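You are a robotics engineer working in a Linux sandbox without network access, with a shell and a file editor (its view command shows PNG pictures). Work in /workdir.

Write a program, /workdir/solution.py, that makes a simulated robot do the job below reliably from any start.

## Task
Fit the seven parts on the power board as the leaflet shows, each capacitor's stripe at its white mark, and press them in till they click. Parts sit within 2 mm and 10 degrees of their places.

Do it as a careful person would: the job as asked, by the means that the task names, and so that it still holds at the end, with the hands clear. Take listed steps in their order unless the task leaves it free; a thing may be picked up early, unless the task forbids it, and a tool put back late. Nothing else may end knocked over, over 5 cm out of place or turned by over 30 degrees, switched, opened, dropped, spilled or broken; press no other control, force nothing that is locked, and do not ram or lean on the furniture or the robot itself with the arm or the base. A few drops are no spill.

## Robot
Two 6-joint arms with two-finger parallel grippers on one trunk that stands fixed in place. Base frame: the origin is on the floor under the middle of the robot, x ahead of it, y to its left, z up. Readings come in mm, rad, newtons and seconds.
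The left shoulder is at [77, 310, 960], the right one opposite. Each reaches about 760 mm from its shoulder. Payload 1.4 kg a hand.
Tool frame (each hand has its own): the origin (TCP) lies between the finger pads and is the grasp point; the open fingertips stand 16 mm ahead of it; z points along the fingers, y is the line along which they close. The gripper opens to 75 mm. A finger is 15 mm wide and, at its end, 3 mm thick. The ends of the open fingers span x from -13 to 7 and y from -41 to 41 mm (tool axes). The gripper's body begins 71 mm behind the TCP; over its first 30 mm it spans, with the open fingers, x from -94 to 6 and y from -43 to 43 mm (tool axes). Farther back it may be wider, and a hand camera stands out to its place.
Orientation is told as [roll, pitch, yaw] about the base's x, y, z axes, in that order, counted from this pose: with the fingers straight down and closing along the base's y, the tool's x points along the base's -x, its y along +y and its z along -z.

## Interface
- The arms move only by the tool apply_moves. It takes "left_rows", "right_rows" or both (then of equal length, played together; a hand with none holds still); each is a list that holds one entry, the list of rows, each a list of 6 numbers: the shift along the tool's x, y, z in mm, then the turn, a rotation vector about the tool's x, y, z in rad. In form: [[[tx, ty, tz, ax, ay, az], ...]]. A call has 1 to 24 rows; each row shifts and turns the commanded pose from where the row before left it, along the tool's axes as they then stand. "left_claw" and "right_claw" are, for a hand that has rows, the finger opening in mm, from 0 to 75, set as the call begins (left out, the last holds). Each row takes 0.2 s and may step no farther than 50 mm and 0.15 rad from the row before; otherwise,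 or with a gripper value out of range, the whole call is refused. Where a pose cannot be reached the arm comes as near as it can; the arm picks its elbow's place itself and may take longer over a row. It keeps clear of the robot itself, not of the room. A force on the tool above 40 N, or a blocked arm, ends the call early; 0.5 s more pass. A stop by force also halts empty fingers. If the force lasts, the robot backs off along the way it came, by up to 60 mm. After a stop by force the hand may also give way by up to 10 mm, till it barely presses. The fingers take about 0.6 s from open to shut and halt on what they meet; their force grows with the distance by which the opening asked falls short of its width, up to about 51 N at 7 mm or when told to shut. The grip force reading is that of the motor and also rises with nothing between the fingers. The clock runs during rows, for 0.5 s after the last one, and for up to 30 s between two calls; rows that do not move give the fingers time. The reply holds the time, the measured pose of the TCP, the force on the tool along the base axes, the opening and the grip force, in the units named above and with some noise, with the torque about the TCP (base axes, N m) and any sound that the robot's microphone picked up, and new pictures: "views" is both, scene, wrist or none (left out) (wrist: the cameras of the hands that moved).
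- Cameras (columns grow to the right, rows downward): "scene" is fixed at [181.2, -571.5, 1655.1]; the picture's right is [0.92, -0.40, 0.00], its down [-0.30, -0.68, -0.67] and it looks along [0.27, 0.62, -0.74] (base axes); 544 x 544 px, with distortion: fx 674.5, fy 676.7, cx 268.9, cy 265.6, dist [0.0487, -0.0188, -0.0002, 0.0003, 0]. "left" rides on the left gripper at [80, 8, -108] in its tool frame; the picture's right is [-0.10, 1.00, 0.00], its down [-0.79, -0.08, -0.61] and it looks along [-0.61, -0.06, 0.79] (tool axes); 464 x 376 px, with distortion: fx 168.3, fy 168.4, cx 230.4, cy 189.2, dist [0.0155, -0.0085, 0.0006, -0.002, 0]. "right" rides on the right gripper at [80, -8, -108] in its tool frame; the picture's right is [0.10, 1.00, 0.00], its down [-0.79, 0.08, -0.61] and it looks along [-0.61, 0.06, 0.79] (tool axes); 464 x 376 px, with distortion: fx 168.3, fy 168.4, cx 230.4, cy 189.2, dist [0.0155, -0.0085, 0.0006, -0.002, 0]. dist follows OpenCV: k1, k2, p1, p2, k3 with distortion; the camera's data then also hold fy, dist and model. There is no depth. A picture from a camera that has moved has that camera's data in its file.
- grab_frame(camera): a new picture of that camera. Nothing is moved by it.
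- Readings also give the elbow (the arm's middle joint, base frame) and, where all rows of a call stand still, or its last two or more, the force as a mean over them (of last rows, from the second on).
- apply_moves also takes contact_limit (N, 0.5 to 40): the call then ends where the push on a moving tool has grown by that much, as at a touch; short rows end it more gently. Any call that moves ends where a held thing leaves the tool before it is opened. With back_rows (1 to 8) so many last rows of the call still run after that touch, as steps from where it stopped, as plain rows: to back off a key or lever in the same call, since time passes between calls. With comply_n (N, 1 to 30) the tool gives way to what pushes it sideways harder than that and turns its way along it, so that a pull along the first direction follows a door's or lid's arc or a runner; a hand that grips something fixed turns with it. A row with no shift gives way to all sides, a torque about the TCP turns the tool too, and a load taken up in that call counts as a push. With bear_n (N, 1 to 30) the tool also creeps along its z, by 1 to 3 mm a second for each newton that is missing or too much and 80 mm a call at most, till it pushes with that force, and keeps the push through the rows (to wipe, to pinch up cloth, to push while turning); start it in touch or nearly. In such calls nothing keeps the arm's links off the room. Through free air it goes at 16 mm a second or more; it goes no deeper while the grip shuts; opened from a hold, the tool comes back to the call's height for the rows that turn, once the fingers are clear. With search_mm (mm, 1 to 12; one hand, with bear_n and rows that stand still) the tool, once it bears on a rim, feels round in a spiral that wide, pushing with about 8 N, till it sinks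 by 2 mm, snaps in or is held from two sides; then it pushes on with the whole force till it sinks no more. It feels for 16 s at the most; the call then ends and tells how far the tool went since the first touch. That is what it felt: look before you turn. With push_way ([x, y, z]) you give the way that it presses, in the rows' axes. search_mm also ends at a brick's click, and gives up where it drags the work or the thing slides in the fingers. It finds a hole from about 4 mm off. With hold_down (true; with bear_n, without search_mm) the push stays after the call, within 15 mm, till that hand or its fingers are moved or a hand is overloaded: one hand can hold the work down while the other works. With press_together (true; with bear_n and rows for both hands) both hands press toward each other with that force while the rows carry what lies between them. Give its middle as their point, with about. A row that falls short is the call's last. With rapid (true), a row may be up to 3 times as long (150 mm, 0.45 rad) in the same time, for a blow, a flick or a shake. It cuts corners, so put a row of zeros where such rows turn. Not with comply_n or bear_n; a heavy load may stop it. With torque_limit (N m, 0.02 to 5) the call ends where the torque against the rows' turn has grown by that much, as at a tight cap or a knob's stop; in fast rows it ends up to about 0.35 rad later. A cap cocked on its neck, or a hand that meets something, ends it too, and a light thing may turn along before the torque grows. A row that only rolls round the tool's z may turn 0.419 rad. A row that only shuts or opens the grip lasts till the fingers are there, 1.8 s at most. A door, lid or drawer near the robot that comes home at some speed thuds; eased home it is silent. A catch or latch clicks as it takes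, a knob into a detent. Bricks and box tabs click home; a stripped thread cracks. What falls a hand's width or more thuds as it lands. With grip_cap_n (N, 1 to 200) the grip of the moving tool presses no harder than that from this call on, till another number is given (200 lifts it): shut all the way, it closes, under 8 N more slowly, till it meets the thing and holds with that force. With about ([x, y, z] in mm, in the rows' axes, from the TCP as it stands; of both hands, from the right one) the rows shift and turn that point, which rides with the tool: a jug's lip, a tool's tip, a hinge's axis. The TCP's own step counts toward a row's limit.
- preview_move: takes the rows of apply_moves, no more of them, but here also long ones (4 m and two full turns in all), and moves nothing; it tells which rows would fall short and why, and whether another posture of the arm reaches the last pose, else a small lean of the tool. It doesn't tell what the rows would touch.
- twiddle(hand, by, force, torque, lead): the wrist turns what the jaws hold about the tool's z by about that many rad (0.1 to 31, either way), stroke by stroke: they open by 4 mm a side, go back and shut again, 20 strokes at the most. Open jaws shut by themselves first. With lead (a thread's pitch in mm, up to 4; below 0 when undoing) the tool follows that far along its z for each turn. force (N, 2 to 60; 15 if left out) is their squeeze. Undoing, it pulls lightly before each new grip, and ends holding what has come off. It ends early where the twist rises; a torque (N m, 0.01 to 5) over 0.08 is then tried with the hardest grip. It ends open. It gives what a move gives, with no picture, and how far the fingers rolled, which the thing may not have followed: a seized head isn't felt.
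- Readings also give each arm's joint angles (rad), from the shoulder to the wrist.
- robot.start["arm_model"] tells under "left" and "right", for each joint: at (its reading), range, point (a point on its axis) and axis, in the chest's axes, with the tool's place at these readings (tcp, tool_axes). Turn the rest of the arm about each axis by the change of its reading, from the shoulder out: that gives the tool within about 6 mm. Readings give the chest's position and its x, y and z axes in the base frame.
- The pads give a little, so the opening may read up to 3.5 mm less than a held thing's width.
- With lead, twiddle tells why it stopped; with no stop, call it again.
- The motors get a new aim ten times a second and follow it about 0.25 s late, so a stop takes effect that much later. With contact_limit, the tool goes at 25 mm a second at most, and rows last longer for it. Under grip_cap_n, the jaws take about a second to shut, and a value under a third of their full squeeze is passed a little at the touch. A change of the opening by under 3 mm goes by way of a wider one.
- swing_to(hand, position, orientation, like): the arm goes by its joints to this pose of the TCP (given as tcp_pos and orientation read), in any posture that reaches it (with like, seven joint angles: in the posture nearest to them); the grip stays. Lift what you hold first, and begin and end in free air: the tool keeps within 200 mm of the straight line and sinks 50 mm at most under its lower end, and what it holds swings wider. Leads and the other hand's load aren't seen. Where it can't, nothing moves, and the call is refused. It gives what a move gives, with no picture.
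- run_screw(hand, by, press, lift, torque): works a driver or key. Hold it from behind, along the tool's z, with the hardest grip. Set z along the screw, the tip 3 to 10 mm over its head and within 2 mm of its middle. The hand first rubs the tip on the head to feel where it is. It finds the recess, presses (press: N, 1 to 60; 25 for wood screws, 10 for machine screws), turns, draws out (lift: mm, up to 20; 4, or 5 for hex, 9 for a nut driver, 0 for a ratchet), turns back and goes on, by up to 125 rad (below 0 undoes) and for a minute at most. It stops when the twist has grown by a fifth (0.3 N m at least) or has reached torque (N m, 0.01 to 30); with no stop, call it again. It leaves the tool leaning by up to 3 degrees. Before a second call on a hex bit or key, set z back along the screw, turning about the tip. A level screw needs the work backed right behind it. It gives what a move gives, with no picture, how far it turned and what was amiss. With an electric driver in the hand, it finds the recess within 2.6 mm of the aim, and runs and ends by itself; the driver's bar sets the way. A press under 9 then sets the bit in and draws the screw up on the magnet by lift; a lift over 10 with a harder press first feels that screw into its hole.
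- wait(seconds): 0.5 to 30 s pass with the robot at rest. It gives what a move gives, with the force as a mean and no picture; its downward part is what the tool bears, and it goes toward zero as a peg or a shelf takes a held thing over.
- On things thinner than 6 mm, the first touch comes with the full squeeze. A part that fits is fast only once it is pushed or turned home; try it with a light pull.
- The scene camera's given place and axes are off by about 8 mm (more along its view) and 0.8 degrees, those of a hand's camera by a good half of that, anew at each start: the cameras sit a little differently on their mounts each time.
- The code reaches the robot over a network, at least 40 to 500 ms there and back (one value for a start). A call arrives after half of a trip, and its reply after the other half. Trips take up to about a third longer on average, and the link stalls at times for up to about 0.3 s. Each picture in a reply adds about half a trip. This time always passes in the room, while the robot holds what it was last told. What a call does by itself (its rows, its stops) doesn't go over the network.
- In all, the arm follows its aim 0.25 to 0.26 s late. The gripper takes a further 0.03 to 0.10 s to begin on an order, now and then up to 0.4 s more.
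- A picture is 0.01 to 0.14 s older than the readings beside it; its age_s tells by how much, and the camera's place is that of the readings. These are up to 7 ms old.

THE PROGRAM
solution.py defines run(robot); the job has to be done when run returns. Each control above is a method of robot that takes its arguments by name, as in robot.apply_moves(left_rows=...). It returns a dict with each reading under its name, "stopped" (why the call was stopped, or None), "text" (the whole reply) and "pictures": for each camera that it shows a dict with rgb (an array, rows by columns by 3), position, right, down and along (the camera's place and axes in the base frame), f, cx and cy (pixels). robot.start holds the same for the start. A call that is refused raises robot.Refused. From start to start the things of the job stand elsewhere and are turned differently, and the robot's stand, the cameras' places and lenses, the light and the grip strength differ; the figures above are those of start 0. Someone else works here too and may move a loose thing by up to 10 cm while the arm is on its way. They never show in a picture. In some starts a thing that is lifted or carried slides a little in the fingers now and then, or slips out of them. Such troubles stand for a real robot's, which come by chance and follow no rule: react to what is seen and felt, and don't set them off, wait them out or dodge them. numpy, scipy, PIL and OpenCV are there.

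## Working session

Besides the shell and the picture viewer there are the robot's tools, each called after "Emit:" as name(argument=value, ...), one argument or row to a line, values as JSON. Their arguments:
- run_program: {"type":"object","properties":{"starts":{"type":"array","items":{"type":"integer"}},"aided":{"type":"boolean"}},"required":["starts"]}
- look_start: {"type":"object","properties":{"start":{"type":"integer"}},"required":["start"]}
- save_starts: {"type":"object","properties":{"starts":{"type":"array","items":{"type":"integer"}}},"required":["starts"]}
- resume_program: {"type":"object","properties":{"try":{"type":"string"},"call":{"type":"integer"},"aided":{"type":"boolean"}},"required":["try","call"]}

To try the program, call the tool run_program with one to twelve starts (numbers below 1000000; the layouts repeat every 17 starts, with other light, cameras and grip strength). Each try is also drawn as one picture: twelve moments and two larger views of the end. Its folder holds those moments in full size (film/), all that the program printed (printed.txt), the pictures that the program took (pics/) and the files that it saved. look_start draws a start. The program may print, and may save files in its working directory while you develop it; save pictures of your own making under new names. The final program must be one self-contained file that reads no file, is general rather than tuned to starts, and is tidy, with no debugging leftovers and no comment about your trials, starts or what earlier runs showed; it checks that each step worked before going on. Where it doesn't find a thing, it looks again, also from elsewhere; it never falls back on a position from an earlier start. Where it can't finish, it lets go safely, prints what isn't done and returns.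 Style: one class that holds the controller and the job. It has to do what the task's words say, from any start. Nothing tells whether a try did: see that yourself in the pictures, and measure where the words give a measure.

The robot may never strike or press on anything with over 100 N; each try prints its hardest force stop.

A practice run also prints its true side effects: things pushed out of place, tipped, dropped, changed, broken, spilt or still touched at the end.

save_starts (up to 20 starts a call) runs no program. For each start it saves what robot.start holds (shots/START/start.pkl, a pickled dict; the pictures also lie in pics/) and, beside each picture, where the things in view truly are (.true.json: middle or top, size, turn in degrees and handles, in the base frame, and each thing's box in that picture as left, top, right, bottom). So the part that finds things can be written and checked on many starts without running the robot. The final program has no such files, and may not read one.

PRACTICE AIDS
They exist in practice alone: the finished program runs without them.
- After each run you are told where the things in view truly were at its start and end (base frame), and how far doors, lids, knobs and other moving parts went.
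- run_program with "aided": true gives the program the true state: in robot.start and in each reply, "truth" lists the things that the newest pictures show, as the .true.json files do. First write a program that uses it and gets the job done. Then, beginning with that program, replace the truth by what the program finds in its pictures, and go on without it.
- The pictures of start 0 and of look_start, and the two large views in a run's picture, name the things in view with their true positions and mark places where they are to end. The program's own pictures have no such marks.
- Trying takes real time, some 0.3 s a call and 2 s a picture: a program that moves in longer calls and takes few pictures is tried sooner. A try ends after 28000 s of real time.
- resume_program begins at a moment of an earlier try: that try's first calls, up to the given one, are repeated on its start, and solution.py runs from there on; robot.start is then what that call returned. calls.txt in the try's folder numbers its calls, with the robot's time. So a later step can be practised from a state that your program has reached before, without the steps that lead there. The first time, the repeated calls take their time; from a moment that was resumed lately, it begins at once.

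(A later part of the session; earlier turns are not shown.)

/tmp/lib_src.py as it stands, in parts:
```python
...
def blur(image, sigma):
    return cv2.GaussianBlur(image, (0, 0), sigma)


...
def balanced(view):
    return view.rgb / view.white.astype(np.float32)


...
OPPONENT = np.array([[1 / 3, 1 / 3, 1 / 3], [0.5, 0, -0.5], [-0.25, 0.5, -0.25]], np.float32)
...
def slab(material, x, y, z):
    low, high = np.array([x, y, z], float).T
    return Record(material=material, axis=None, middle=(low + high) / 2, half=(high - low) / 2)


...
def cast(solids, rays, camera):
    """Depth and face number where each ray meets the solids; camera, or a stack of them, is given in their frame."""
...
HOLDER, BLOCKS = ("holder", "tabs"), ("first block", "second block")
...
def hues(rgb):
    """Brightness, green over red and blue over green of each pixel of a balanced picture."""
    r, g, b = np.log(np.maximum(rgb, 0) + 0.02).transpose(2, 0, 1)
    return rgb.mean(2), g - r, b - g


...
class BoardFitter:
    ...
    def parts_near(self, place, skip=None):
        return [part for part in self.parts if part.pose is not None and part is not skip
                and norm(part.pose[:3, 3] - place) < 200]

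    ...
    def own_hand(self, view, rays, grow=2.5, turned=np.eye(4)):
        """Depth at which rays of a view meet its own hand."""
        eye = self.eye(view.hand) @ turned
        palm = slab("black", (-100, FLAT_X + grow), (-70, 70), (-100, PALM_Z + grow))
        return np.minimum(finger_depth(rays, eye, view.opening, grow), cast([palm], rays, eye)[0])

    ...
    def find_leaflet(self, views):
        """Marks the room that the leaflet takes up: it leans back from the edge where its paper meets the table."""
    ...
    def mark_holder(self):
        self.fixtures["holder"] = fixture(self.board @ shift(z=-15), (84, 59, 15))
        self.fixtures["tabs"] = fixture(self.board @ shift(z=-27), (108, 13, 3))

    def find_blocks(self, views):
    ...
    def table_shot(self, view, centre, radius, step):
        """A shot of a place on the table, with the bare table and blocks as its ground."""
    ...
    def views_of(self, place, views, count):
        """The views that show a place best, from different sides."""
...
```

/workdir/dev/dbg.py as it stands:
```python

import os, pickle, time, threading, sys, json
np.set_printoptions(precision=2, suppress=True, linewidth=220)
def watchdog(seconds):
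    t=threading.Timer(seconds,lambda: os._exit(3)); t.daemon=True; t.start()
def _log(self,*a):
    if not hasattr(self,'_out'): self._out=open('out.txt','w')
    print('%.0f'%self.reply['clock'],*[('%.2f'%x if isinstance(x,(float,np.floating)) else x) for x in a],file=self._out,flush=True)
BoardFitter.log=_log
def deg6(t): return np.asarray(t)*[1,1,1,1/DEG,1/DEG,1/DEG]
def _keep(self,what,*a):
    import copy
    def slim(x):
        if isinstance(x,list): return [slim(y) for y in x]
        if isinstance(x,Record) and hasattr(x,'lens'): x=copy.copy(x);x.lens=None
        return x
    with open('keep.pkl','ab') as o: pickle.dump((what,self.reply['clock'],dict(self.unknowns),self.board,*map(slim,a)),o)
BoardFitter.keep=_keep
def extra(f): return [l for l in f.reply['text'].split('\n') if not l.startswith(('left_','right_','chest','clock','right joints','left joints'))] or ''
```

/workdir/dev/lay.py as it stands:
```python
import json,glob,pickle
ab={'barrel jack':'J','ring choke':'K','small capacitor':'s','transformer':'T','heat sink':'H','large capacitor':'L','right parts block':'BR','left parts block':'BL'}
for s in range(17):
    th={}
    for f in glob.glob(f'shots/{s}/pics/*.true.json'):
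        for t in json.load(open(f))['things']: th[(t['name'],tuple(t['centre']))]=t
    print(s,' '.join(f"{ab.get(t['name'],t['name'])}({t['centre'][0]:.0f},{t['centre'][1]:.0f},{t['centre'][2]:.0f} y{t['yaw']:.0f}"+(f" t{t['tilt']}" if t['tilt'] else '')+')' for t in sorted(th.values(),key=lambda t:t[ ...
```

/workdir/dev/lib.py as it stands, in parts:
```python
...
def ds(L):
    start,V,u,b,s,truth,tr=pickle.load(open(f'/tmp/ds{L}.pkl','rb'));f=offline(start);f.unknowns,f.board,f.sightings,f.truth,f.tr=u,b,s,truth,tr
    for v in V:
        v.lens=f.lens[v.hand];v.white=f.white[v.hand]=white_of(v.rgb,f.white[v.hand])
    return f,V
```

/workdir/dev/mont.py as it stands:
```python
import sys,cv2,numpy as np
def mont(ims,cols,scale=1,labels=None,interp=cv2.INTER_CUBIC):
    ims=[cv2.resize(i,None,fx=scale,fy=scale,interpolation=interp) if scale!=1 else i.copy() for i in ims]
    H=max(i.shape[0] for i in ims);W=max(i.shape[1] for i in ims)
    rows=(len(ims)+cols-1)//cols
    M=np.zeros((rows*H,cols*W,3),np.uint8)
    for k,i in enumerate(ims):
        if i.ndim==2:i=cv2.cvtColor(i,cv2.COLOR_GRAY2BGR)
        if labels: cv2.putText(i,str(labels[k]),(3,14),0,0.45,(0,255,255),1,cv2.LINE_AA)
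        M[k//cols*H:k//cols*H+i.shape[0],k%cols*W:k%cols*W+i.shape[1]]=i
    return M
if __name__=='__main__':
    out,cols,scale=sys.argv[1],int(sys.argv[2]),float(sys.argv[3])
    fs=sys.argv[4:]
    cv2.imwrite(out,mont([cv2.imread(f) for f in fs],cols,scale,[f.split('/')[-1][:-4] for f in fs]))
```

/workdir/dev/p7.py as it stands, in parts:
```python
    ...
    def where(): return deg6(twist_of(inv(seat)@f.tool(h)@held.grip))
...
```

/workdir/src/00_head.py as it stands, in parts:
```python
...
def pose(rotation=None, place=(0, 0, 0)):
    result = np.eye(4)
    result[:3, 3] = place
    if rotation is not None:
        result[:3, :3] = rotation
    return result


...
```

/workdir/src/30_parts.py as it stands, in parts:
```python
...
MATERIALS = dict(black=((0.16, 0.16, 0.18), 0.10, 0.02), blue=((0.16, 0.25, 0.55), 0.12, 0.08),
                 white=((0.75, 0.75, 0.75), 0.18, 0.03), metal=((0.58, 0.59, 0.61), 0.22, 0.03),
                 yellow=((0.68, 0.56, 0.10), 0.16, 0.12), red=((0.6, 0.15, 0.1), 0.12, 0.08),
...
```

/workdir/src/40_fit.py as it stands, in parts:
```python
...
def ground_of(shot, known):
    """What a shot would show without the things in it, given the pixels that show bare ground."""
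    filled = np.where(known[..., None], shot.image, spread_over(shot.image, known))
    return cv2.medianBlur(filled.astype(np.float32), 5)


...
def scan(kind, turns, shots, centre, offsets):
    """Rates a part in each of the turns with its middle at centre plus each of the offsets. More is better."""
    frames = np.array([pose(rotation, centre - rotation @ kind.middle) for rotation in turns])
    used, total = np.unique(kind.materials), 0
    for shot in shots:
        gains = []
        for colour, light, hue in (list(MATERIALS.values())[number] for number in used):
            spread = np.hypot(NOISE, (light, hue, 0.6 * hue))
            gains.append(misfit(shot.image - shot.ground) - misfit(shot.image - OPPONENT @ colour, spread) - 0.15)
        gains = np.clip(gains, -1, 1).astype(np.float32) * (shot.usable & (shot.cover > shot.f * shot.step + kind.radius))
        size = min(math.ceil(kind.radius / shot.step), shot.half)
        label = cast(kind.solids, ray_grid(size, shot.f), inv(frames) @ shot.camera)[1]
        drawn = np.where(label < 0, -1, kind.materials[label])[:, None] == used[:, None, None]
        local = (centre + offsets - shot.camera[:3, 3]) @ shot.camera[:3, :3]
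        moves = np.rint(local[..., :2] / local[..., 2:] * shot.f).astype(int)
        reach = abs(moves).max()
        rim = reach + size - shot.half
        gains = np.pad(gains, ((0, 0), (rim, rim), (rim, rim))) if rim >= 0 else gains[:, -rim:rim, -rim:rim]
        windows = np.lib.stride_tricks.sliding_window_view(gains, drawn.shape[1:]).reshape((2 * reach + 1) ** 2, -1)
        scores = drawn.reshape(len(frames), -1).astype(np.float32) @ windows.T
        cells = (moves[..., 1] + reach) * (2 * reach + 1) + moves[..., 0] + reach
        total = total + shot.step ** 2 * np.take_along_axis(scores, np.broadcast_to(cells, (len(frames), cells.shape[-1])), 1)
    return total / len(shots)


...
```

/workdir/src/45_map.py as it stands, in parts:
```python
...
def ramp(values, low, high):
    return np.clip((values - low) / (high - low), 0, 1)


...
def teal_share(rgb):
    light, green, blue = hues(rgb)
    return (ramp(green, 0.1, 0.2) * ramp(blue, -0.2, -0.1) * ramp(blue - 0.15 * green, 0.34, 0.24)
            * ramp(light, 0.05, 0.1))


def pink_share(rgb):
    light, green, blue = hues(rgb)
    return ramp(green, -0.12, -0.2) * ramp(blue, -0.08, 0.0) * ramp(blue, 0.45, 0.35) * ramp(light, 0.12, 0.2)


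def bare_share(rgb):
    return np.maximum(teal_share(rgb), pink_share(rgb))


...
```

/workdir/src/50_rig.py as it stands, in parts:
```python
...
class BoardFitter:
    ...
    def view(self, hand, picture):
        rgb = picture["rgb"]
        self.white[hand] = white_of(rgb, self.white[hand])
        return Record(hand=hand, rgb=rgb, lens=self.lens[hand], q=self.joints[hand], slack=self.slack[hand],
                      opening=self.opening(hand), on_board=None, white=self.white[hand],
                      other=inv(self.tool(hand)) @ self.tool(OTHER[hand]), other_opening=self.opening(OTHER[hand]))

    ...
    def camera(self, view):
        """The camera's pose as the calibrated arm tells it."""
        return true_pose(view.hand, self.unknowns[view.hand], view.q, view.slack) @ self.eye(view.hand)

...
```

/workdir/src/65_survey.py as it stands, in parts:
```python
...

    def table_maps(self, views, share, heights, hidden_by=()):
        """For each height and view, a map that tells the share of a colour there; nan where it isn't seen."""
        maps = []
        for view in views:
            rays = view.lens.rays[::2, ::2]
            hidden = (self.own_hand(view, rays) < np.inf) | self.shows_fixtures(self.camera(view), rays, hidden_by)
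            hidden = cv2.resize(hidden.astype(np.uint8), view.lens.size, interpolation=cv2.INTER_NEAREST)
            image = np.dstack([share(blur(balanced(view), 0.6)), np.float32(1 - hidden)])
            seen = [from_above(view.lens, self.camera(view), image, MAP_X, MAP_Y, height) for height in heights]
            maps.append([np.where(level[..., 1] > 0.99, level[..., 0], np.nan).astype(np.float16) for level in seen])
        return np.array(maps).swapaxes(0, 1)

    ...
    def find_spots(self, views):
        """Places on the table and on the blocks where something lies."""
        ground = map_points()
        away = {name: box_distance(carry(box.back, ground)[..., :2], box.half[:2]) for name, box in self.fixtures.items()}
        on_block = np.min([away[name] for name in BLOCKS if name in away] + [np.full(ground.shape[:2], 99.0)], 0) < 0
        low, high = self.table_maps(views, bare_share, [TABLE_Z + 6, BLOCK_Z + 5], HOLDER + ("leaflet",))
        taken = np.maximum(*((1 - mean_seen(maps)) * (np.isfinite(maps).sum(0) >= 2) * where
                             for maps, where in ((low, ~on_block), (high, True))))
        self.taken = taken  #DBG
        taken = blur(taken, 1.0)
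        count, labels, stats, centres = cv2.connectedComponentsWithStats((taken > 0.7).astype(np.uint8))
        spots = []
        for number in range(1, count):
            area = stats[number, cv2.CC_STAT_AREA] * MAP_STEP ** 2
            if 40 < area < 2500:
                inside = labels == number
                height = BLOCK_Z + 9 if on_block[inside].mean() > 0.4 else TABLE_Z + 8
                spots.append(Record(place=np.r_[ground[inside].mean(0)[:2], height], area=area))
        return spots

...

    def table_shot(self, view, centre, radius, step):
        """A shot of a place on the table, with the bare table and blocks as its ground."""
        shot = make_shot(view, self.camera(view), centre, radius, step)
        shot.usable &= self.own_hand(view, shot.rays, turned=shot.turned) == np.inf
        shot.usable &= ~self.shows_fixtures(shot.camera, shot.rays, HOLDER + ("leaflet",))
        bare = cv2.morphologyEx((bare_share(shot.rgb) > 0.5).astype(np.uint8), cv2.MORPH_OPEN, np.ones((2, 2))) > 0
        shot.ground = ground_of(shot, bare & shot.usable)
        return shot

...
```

```bash
cd /workdir; cat dev/t28.py dev/t29.py; ls /tmp/ds*.pkl | wc -l; python3 dev/lay.py | cut -c1-260; ls runs/009_start4
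```

```text
from lib import *
ims=[]
for L in range(17):
    f,V=ds(L);W=[v for v in V if v.tag!='close'];t=time.time();f.mark_holder();f.find_leaflet(W);f.find_blocks(W);S=f.find_spots(W);t=time.time()-t
    d=[]
    for n in BLOCKS:
        p=f.fixtures[n].pose;b=min((x for k,x in f.tr.items() if 'block' in k),key=lambda x:norm(p[:3,3]-x['centre']));d.append(np.r_[(p[:3,3]-b['centre'])[:2],(turn_of(p)[2]/DEG-b['yaw']+90)%180-90])
    off=np.mean(d,0)[:2];l=f.tr['power board leaflet'];e=f.fixtures['leaflet'].pose@shift(-80,0,-150);R=rot_z((l['yaw']+90)*DEG)
    print(L,'%.1fs'%t,*d,'leaf',(R.T@(e[:3,3]-np.r_[off,0]-l['centre']))[:2],'spots',len(S),[int(min(norm(s.place[:2]-off-x['centre'][:2]) for s in S)) for x in f.truth],[int(s.area) for s in S])
    im=cv2.cvtColor((255*f.taken).astype(np.uint8),8)
    for s in S: cv2.circle(im,(int((s.place[0]-MAP_X[0])/2),int((s.place[1]-MAP_Y[0])/2)),14,(0,0,255),1)
    ims.append(im)
cv2.imwrite('/tmp/m.png',mont(ims,6,0.9,list(range(17))))
from lib import *
Ls=list(map(int,sys.argv[1:]));ims=[];lab=[]
for L in Ls:
    f,V=ds(L);W=[v for v in V if v.tag!='close'];f.mark_holder();f.find_leaflet(W[2:8]+W[-8:]);f.find_blocks(W[-14:]+W[2:8])
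    off=np.mean([f.fixtures[n].pose[:3,3]-min((x['centre'] for k,x in f.tr.items() if 'block' in k),key=lambda c:norm(f.fixtures[n].pose[:3,3]-c)) for n in BLOCKS],0)*(1,1,0)
    out=[]
    for x in f.truth:
        c=np.array(x['centre'])+off;t=time.time();F=f.identify(np.r_[c[:2]+(4,-3),780],[v for v in V if v.hand==('left' if c[1]>0 else 'right') and not(L==14 and v.n>51)],list(KIND.values()));t=time.time()-t
        if not F: print(L,x['name'],'NONE');continue
        b=F[0];cc,tilt=as_truth(b);ok=b.kind.name==x['name'] and abs(tilt-x['tilt'])<12 and norm(cc-c)<9
        print(L,'ok ' if ok else 'BAD',x['name'][:7],x['tilt'],'|',b.kind.name[:7],cc-c,'t%.0f'%tilt,'miss %.2f'%b.miss,[(g.kind.name[:2],int(g.cost),int(as_truth(g)[1])) for g in F[:3]],'%.1fs'%t)
        out.append((x,F,f.shots))
        for s,sl in list(zip(f.shots,b.slips))[:3]: ims+=show(b.kind,pose(None,sl)@b.pose,s,215,False);lab.append(f'{L} {x["name"][:5]}')
    for x,F,S in out:
        for s in S: s.view=None
        for g in F: g.kind=g.kind.name
    pickle.dump(out,open(f'/tmp/fit{L}.pkl','wb'))
cv2.imwrite(f'/tmp/m{Ls[0]}.png',mont(ims,9,1,lab))
17
0 J(505,-135,779 y-86) H(528,220,768 y-111 t108) L(452,-138,790 y-176) BL(446,256,768 y-70) BR(432,-140,768 y-86) K(361,237,782 y45 t95) s(361,-101,773 y-94 t180) s(402,-142,785 y4) T(446,256,786 y-70)
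1 J(504,-186,779 y-68) H(517,168,788 y-78) L(454,-205,790 y-158) BL(459,156,768 y-78) BR(436,-213,768 y-68) K(425,163,782 y-66 t95) s(366,-240,785 y-68) s(391,-148,767 y-1 t90) T(459,156,786 y-78)
2 J(510,-281,767 y-157 t90) H(633,166,783 y-173 t90) L(445,-239,790 y-162) BL(554,210,768 y-110) BR(426,-245,768 y-72) K(523,292,766 y35 t95) s(355,-268,785 y-72) s(398,-254,785 y18) T(554,210,786 y-110)
3 J(548,-123,779 y-70) H(436,271,788 y-79) L(498,-141,790 y-160) BL(377,259,768 y-79) BR(479,-148,768 y-70) K(289,302,766 y76 t95) s(409,-174,785 y-70) s(451,-158,785 y20) T(377,259,786 y-79)
4 J(606,-194,784 y-172) H(389,191,788 y-115) L(560,-201,790 y-162) BL(335,216,768 y-115) BR(541,-208,768 y-72) K(280,240,782 y-24 t95) s(470,-231,785 y-72) s(513,-217,785 y18) T(335,216,786 y-115)
5 J(475,-124,783 y107 t35) H(310,208,768 y85 t108) L(423,-136,790 y-177) BL(448,240,768 y-69) BR(404,-137,768 y-87) K(517,281,782 y-50 t95) s(332,-116,783 y80 t90) s(368,-147,783 y39 t90) T(448,240,786 y-69)
6 J(525,-209,779 y-95) H(563,241,768 y-13 t108) L(494,-151,778 y-91 t180) BL(440,290,768 y-107) BR(452,-202,768 y-95) K(387,306,786 y-107) s(320,-187,766 y-81 t90) s(422,-199,785 y-5) T(440,290,786 y-107)
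7 J(467,-93,768 y10 t180) H(373,231,788 y-100) L(440,-138,790 y-170) BL(314,241,768 y-100) BR(420,-142,768 y-80) K(264,241,782 y153 t95) s(346,-154,785 y-80) s(391,-159,782 y-125 t90) T(314,241,786 y-100)
8 J(465,-184,779 y-67) H(501,143,783 y-117 t90) L(416,-204,790 y-157) BL(441,153,768 y-90) BR(398,-211,768 y-67) K(386,153,786 y-90) s(341,-245,782 y113 t90) s(370,-223,785 y23) T(441,153,786 y-90)
9 J(496,-263,783 y-138 t90) H(569,230,788 y-75) L(446,-219,790 y154) BL(511,214,768 y-75) BR(428,-210,768 y-116) K(458,200,786 y-75) s(360,-177,785 y-116) s(401,-197,785 y-26) T(511,214,786 y-75)
10 J(451,-185,779 y-65) H(421,254,783 y-177 t90) L(454,-258,771 y97 t90) BL(394,241,768 y-60) BR(385,-216,768 y-65) K(347,213,786 y-60) s(317,-248,785 y-65) s(358,-229,785 y25) T(394,240,786 y-61)
11 J(642,-187,783 y24 t90) H(480,289,788 y-63) L(590,-179,790 y176) BL(427,262,768 y-63) K(354,227,782 y-171 t95) s(496,-172,785 y-94) s(541,-175,785 y-4) T(427,262,786 y-63)
12 J(424,-266,779 y-62) H(387,94,783 y75 t90) L(370,-294,787 y-45 t90) BL(322,92,768 y-82) BR(359,-300,768 y-62) K(270,83,782 y-11 t95) s(278,-334,782 y-9 t90) s(317,-314,783 y-73 t90) T(322,92,786 y-82)
13 J(651,-208,779 y-118) H(501,376,769 y-113 t90) L(570,-215,779 y68 t122) BL(397,293,768 y-75) K(344,281,782 y24 t95) s(520,-138,785 y-118) s(560,-160,785 y-28) T(397,293,786 y-75)
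14 J(605,-231,779 y-110) H(368,157,768 y76 t108) L(557,-224,787 y-1 t90) BL(324,237,768 y-106) BR(536,-207,768 y-110) K(248,264,782 y-1 t95) s(454,-161,782 y-48 t90) s(541,-152,766 y-60 t90) T(324,237,786 y-106)
15 J(614,-239,768 y-159 t180) H(486,361,783 y9 t90) L(548,-209,790 y-159) BL(421,291,768 y-58) K(375,261,786 y-58) s(460,-243,785 y-69) s(523,-225,782 y-154 t90) T(421,291,786 y-58)
16 J(494,-244,779 y-76) H(621,211,788 y-84) L(443,-256,790 y-166) BL(562,205,768 y-84) BR(423,-261,768 y-76) K(507,200,786 y-84) s(351,-279,785 y-76) s(394,-268,785 y14) T(562,205,786 y-84)
cal.pkl
calls.txt
film
film.png
out.txt
pics
printed.txt
show1.pkl
show2.pkl
show3.pkl
show4.pkl
show5.pkl
show6.pkl
show7.pkl
show8.pkl
show9.pkl
solution.py
tape.pkl
```

```bash
cd /workdir/dev; cat > t37.py <<'EOF'
from lib import *
ims=[]
for i in range(1,10):
    x=pickle.load(open(f'/workdir/runs/009_start4/show{i}.pkl','rb'))
    print(i,type(x),[type(a) for a in x] if not isinstance(x,dict) else x.keys())
EOF
python3 t37.py | head -3; grep -n "show" p4.py p3.py p5.py | head; (export OMP_NUM_THREADS=1; timeout 500 python3 t29.py 0 1 2 3 4 5 6 7 8 > /tmp/o1.txt & timeout 500 python3 t29.py 9 10 11 12 13 14 15 16 > /tmp/o2.txt; wait); cat /tmp/o1.txt /tmp/o2.txt | grep -c ok;  cat /tmp/o1.txt /tmp/o2.txt | grep -v " ok " | cut -c1-200; grep "heat" /tmp/o1.txt /tmp/o2.txt | cut -c1-200
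```

```text
1 <class 'tuple'> [<class 'types.SimpleNamespace'>, <class 'types.SimpleNamespace'>, <class 'numpy.ndarray'>, <class 'numpy.ndarray'>, <class 'numpy.ndarray'>, <class 'dict'>]
2 <class 'tuple'> [<class 'types.SimpleNamespace'>, <class 'types.SimpleNamespace'>, <class 'numpy.ndarray'>, <class 'numpy.ndarray'>, <class 'numpy.ndarray'>, <class 'dict'>]
3 <class 'tuple'> [<class 'types.SimpleNamespace'>, <class 'types.SimpleNamespace'>, <class 'numpy.ndarray'>, <class 'numpy.ndarray'>, <class 'numpy.ndarray'>, <class 'dict'>]
p4.py:25:        t.tag='show';c=np.array([350,30*s,940.]);shown=[]
p4.py:41:            f.drive({h:[],o:[]},1,views='wrist');shown.append(1)
p4.py:42:            pickle.dump((f.look(h),f.look(o),f.tool(h),f.tool(o),hold,{k:f.eye(k) for k in SIDE}),open(f'show{len(shown)}.pkl','wb'))
98
0 small capacitor NONE
0 BAD heat si 108 | barrel  [-10.45   3.25   9.81] t48 miss 0.56 [('ba', -2128, 47), ('ba', -1974, 79), ('ba', -1974, 99)] 4.3s
1 BAD ring ch 95 | ring ch [21.31 -6.69  8.39] t8 miss 0.68 [('ri', -3555, 7), ('ri', -3130, 83), ('ri', -2637, 98)] 4.8s
1 heat sink NONE
2 barrel jack NONE
2 BAD heat si 90 | barrel  [  5.71 -10.01   0.05] t38 miss 0.32 [('ba', -1327, 38), ('ba', -1302, 12), ('ba', -1277, 111)] 2.1s
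4 heat sink NONE
5 BAD barrel  35 | barrel  [ 4.24  4.   -5.06] t23 miss 0.12 [('ba', -1549, 22), ('ba', -1278, 41), ('ba', -1202, 88)] 2.8s
5 heat sink NONE
6 BAD heat si 108 | heat si [ 3.84 -4.45 -2.54] t71 miss 0.15 [('he', -4888, 71), ('he', -4787, 109), ('he', -3074, 86)] 3.3s
7 barrel jack NONE
7 heat sink NONE
8 BAD barrel  0 | barrel  [ 2.84 -0.29 -0.06] t92 miss 0.17 [('ba', -1754, 91), ('ba', -1748, 0), ('ba', -1692, 88)] 2.7s
9 heat sink NONE
10 BAD heat si 90 | ring ch [-12.59  -3.48   9.07] t73 miss 0.54 [('ri', -3897, 72), ('he', -3856, 85), ('he', -2853, 92)] 4.2s
11 heat sink NONE
12 BAD heat si 90 | heat si [ 9.14  1.4  -9.98] t93 miss 0.48 [('he', -2763, 92), ('he', -2686, 88), ('he', -2655, 81)] 2.3s
13 BAD large c 122 | large c [-2.58 -5.05 -3.49] t59 miss 0.11 [('la', -4055, 58), ('he', -2663, 102), ('ba', -2342, 96)] 3.9s
14 BAD barrel  0 | ring ch [-25.84  -0.82  -1.69] t104 miss 0.28 [('ri', -661, 104), ('ba', -186, 0), ('ba', -132, 178)] 2.8s
14 BAD heat si 108 | heat si [-0.68 -1.69 13.21] t90 miss 0.20 [('he', -1142, 90), ('he', -1137, 89), ('he', -1129, 87)] 3.0s
16 heat sink NONE
/tmp/o1.txt:0 BAD heat si 108 | barrel  [-10.45   3.25   9.81] t48 miss 0.56 [('ba', -2128, 47), ('ba', -1974, 79), ('ba', -1974, 99)] 4.3s
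/tmp/o1.txt:1 heat sink NONE
/tmp/o1.txt:2 BAD heat si 90 | barrel  [  5.71 -10.01   0.05] t38 miss 0.32 [('ba', -1327, 38), ('ba', -1302, 12), ('ba', -1277, 111)] 2.1s
/tmp/o1.txt:3 ok  heat si 0 | heat si [ 2.84  0.72 -0.35] t1 miss 0.08 [('he', -1579, 1)] 1.9s
/tmp/o1.txt:4 heat sink NONE
/tmp/o1.txt:5 heat sink NONE
/tmp/o1.txt:6 BAD heat si 108 | heat si [ 3.84 -4.45 -2.54] t71 miss 0.15 [('he', -4888, 71), ('he', -4787, 109), ('he', -3074, 86)] 3.3s
/tmp/o1.txt:7 heat sink NONE
/tmp/o1.txt:8 ok  heat si 90 | heat si [ 5.81 -2.04 -0.2 ] t90 miss 0.19 [('he', -2564, 89), ('ba', -999, 33), ('ba', -946, 35)] 4.1s
/tmp/o2.txt:9 heat sink NONE
/tmp/o2.txt:10 BAD heat si 90 | ring ch [-12.59  -3.48   9.07] t73 miss 0.54 [('ri', -3897, 72), ('he', -3856, 85), ('he', -2853, 92)] 4.2s
/tmp/o2.txt:11 heat sink NONE
/tmp/o2.txt:12 BAD heat si 90 | heat si [ 9.14  1.4  -9.98] t93 miss 0.48 [('he', -2763, 92), ('he', -2686, 88), ('he', -2655, 81)] 2.3s
/tmp/o2.txt:13 ok  heat si 90 | heat si [ 2.42 -0.4   0.19] t90 miss 0.15 [('he', -6046, 89), ('he', -5922, 90), ('he', -3251, 121)] 3.5s
/tmp/o2.txt:14 BAD heat si 108 | heat si [-0.68 -1.69 13.21] t90 miss 0.20 [('he', -1142, 90), ('he', -1137, 89), ('he', -1129, 87)] 3.0s
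/tmp/o2.txt:15 ok  heat si 90 | heat si [1.24 1.44 0.06] t88 miss 0.16 [('he', -4693, 88), ('he', -2430, 92), ('he', -2355, 97)] 2.9s
/tmp/o2.txt:16 heat sink NONE
```

```bash
cd /workdir/dev; cat > t38.py <<'EOF'
from lib import *
ims=[];lab=[]
name=sys.argv[1]
for L in map(int,sys.argv[2:]):
    f,V=ds(L);W=[v for v in V if v.tag!='close'];f.mark_holder();f.find_leaflet(W[2:8]+W[-8:]);f.find_blocks(W[-14:]+W[2:8])
    off=np.mean([f.fixtures[n].pose[:3,3]-min((x['centre'] for k,x in f.tr.items() if 'block' in k),key=lambda c:norm(f.fixtures[n].pose[:3,3]-c)) for n in BLOCKS],0)*(1,1,0)
    x=[x for x in f.truth if x['name'].startswith(name)][0];c=np.array(x['centre'])+off
    for v,_,d in f.views_of(c,[v for v in V if v.hand==('left' if c[1]>0 else 'right')],4)[:3]:
        s=f.table_shot(v,c,32,0.3);back=inv(OPPONENT).T
        ims.append(cv2.resize((255*np.clip(s.rgb,0,1)[...,::-1]).astype(np.uint8),(250,250),interpolation=cv2.INTER_CUBIC));lab.append(f'{L} {d:.0f}')
        ims.append(cv2.resize((255*np.clip(s.ground@back,0,1)[...,::-1]).astype(np.uint8),(250,250),interpolation=cv2.INTER_CUBIC));lab.append('')
cv2.imwrite('/tmp/m.png',mont(ims,6,1,lab))
EOF
python3 t38.py heat 1 4 9 16 0 2
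```

```text
(no output)
```

View /tmp/m.png

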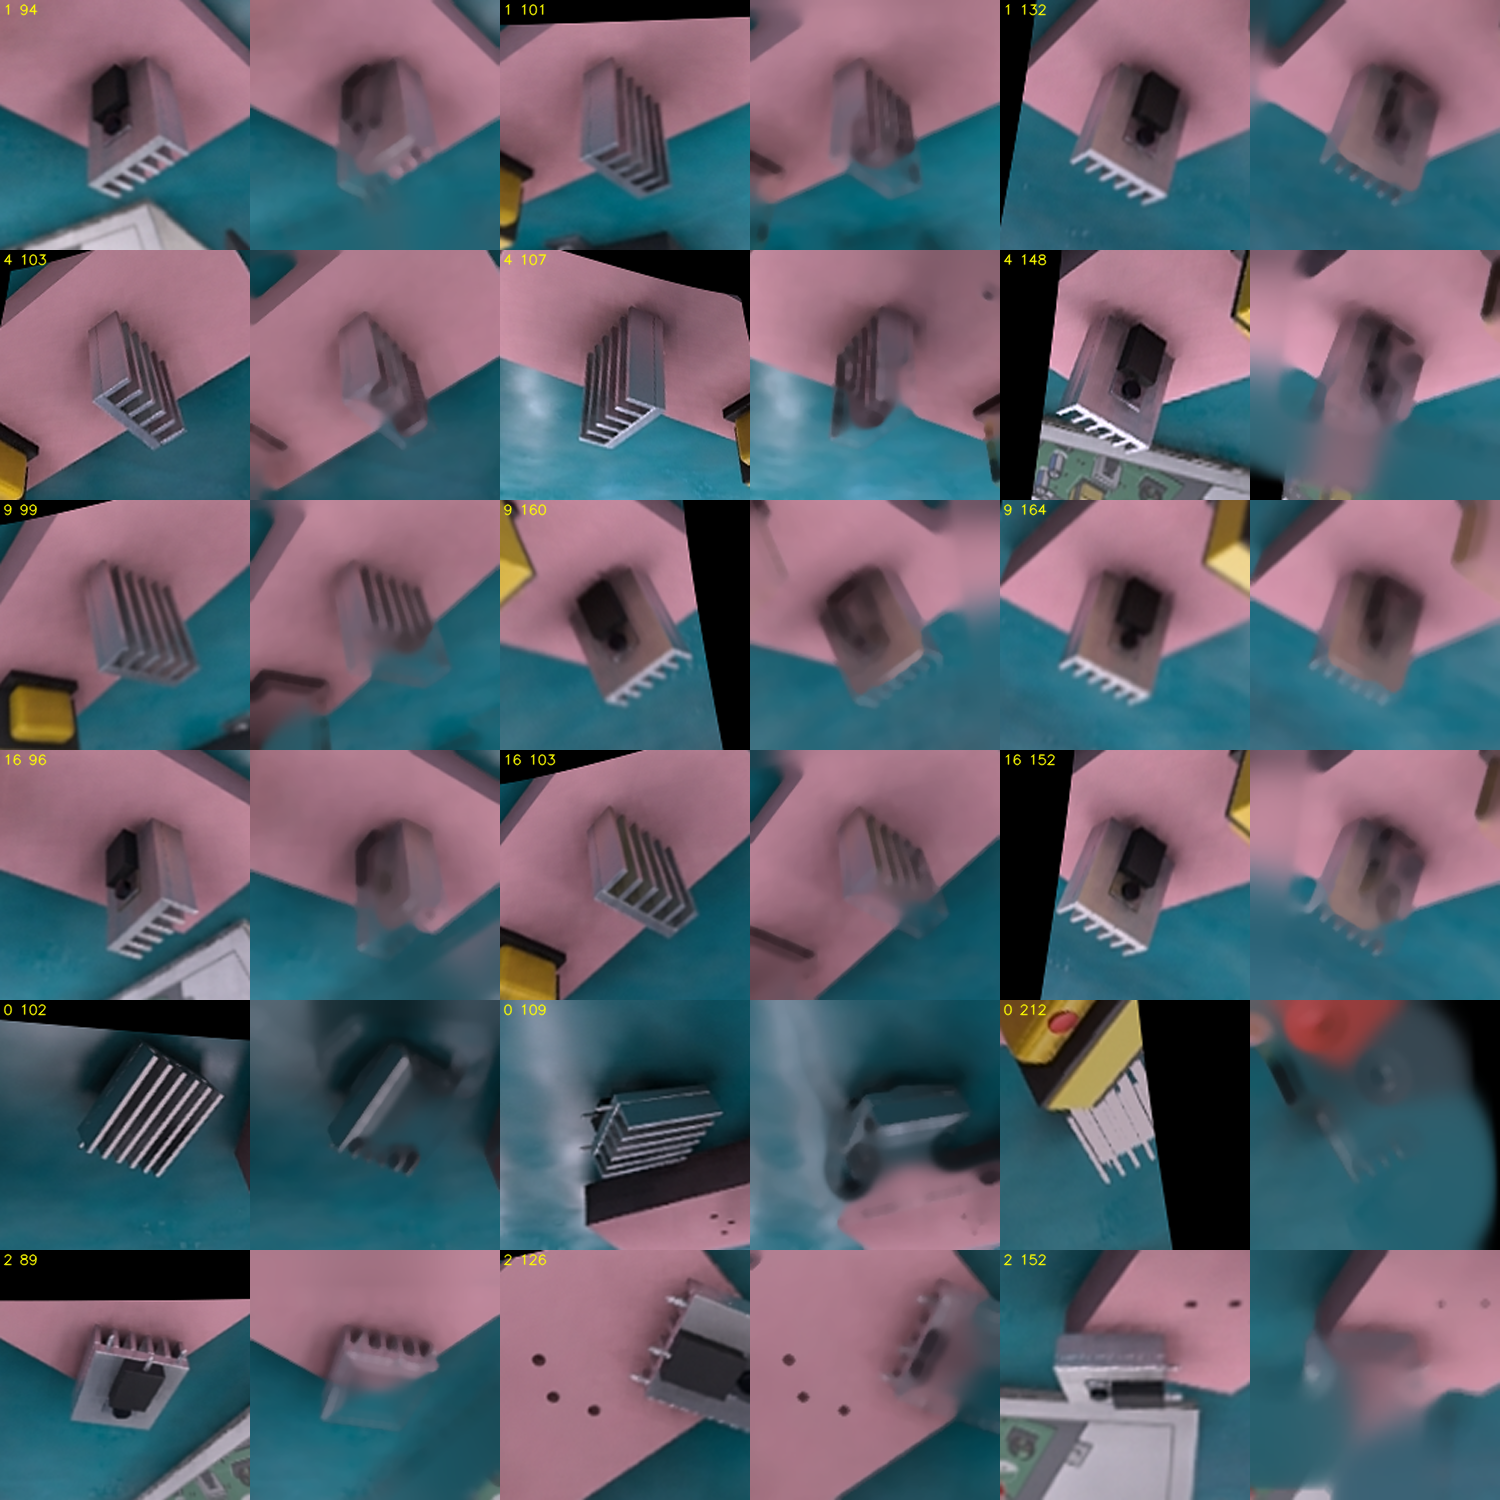

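```bash
cd /workdir/dev; cat > t39.py <<'EOF'
from lib import *
# chroma statistics of block tops, block sides, table
for L in range(17):
    f,V=ds(L);W=[v for v in V if v.tag!='close'];f.mark_holder();f.find_blocks(W[-14:]+W[2:8])
    S={0:[],1:[],2:[]}
    for v in [v for v in V if v.tag=='close'][::2]:
        rays=v.lens.rays[::2,::2];cam=f.camera(v);l,g,b=hues(blur(balanced(v),.8)[::2,::2]);free=f.own_hand(v,rays,5)==np.inf
        for n in BLOCKS:
            box=f.fixtures[n];d,lab=cast([slab('pink',*np.c_[-box.half,box.half])],rays,box.back@cam)
            for k,m in ((0,lab==2),(1,(lab>=0)&(lab<2))):
                m=cv2.erode(m.astype(np.uint8),np.ones((3,3)))>0;m&=free&(d<220);S[k].append(np.c_[l[m],g[m],b[m]])
    print(L,*[np.percentile(np.vstack(S[k]),(15,50,85),axis=0).T.ravel() for k in (0,1)])
EOF
python3 t39.py
```

```text
0 [ 0.22  0.51  0.58 -0.36 -0.34 -0.25  0.12  0.13  0.14] [ 0.12  0.18  0.23 -0.29 -0.22 -0.17  0.14  0.15  0.17]
1 [ 0.28  0.52  0.58 -0.36 -0.34 -0.21  0.1   0.13  0.15] [ 0.21  0.32  0.37 -0.28 -0.26  0.32  0.14  0.16  0.17]
2 [ 0.31  0.53  0.58 -0.35 -0.34 -0.24  0.12  0.13  0.15] [ 0.19  0.25  0.48 -0.33 -0.25 -0.21  0.14  0.17  0.18]
3 [ 0.35  0.52  0.58 -0.35 -0.34 -0.25  0.12  0.13  0.14] [ 0.17  0.2   0.33 -0.3  -0.25 -0.13  0.16  0.17  0.18]
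4 [ 0.26  0.5   0.58 -0.35 -0.34 -0.16  0.11  0.13  0.15] [ 0.13  0.28  0.39 -0.31 -0.26  0.29  0.13  0.14  0.18]
5 [ 0.26  0.49  0.59 -0.36 -0.34 -0.28  0.11  0.13  0.15] [ 0.15  0.22  0.41 -0.33 -0.26 -0.19  0.13  0.15  0.18]
6 [ 0.42  0.53  0.59 -0.35 -0.34 -0.32  0.12  0.13  0.14] [ 0.2   0.32  0.38 -0.32 -0.3  -0.19  0.12  0.14  0.16]
7 [ 0.3   0.51  0.59 -0.36 -0.34 -0.28  0.12  0.14  0.15] [ 0.2   0.23  0.34 -0.29 -0.26 -0.15  0.14  0.16  0.19]
8 [ 0.29  0.51  0.59 -0.35 -0.34 -0.24  0.12  0.13  0.15] [ 0.27  0.34  0.37 -0.32 -0.3  -0.02  0.13  0.15  0.16]
9 [ 0.3   0.51  0.59 -0.35 -0.34 -0.22  0.12  0.13  0.15] [ 0.24  0.29  0.39 -0.3  -0.27 -0.25  0.14  0.15  0.16]
10 [ 0.36  0.51  0.59 -0.35 -0.34 -0.2   0.11  0.13  0.14] [ 0.28  0.32  0.41 -0.31 -0.28 -0.25  0.14  0.14  0.15]
11 [ 0.27  0.51  0.58 -0.35 -0.34 -0.26  0.12  0.13  0.15] [ 0.28  0.36  0.42 -0.34 -0.32 -0.29  0.13  0.16  0.17]
12 [ 0.26  0.49  0.58 -0.35 -0.34 -0.06  0.12  0.13  0.16] [ 0.16  0.18  0.22 -0.23 -0.13  0.38  0.14  0.16  0.17]
13 [ 0.34  0.54  0.58 -0.35 -0.34 -0.29  0.12  0.13  0.14] [ 0.19  0.28  0.34 -0.27 -0.24 -0.12  0.15  0.19  0.21]
14 [ 0.29  0.52  0.58 -0.35 -0.34 -0.32  0.13  0.13  0.15] [ 0.14  0.23  0.3  -0.3  -0.24 -0.1   0.14  0.15  0.17]
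15 [ 0.28  0.52  0.58 -0.35 -0.34 -0.19  0.11  0.13  0.15] [ 0.12  0.41  0.48 -0.3  -0.28 -0.05  0.13  0.14  0.18]
16 [ 0.34  0.52  0.59 -0.35 -0.34 -0.24  0.12  0.13  0.15] [ 0.3   0.33  0.36 -0.28 -0.26 -0.23  0.16  0.17  0.18]
```

```bash
cd /workdir; python3 - <<'EOF'
import re
p='src/45_map.py';s=open(p).read()
s=s.replace('''def bare_share(rgb):
    return np.maximum(teal_share(rgb), pink_share(rgb))
''','''def bare_share(rgb, at_block_side):
    """Tells bare table and blocks. Metal mirrors a duller pink, which passes only where a block's side is."""
    _, green, blue = hues(rgb)
    full = ramp(abs(green + 0.34), 0.09, 0.05) * ramp(abs(blue - 0.13), 0.08, 0.05)
    return np.maximum(teal_share(rgb), np.where(at_block_side, ramp(blue, 0.02, 0.07) * ramp(blue, 0.4, 0.3), full))
''')
open(p,'w').write(s)
p='src/30_parts.py';s=open(p).read()
s=s.replace('metal=((0.58, 0.59, 0.61), 0.22, 0.03)','metal=((0.46, 0.46, 0.49), 0.24, 0.06)')
open(p,'w').write(s)
p='src/40_fit.py';s=open(p).read()
s=s.replace("* (shot.usable & (shot.cover > shot.f * shot.step + kind.radius))","* (shot.usable & (shot.cover == np.inf))")
open(p,'w').write(s)
p='src/65_survey.py';s=open(p).read()
s=s.replace('''    def table_maps(self, views, share, heights, hidden_by=()):''','''    def shows_block_sides(self, camera, rays):
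        """Tells for a camera's rays whether they meet a block's side or come close to that."""
        hit = np.zeros(rays.shape[:2], bool)
        for box in (self.fixtures[name] for name in BLOCKS if name in self.fixtures):
            outer, top = (slab("pink", *np.c_[-box.half, box.half] + grow)
                          for grow in ((-2, 2), ((2, -2), (2, -2), (15.9, 0))))
            hit |= (cast([outer], rays, box.back @ camera)[1] >= 0) & (cast([top], rays, box.back @ camera)[1] < 0)
        return hit

    def table_maps(self, views, share, heights, hidden_by=()):''')
s=s.replace('''            image = np.dstack([share(blur(balanced(view), 0.6)), np.float32(1 - hidden)])
''','''            rgb = blur(balanced(view), 0.6)
            shares = share(rgb) if share else bare_share(rgb, self.shows_block_sides(self.camera(view), view.lens.rays))
            image = np.dstack([shares, 1 - hidden]).astype(np.float32)
''')
s=s.replace("self.table_maps(views, bare_share,","self.table_maps(views, None,")
s=s.replace('''        bare = cv2.morphologyEx((bare_share(shot.rgb) > 0.5).astype(np.uint8), cv2.MORPH_OPEN, np.ones((2, 2))) > 0
        shot.ground = ground_of(shot, bare & shot.usable)
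''','''        for part in self.parts_near(centre, skip):
            grown = [Record(axis=body.axis, middle=body.middle, half=body.half + 1.5, stripe=0) for body in part.kind.bodies]
            shot.cover = np.minimum(shot.cover, cast(grown, shot.rays, inv(part.pose) @ shot.camera)[0])
        bare = bare_share(blur(shot.rgb, 0.6), self.shows_block_sides(shot.camera, shot.rays)) > 0.5
        bare = cv2.morphologyEx(bare.astype(np.uint8), cv2.MORPH_OPEN, np.ones((round(3.5 / shot.step),) * 2)) > 0
        shot.ground = ground_of(shot, bare & shot.usable & (shot.cover == np.inf))
''')
s=s.replace("def table_shot(self, view, centre, radius, step):","def table_shot(self, view, centre, radius, step, skip=None):")
open(p,'w').write(s)
EOF
cd dev; python3 t38.py heat 1 4 9 16 0 2
```

```text
(no output)
```

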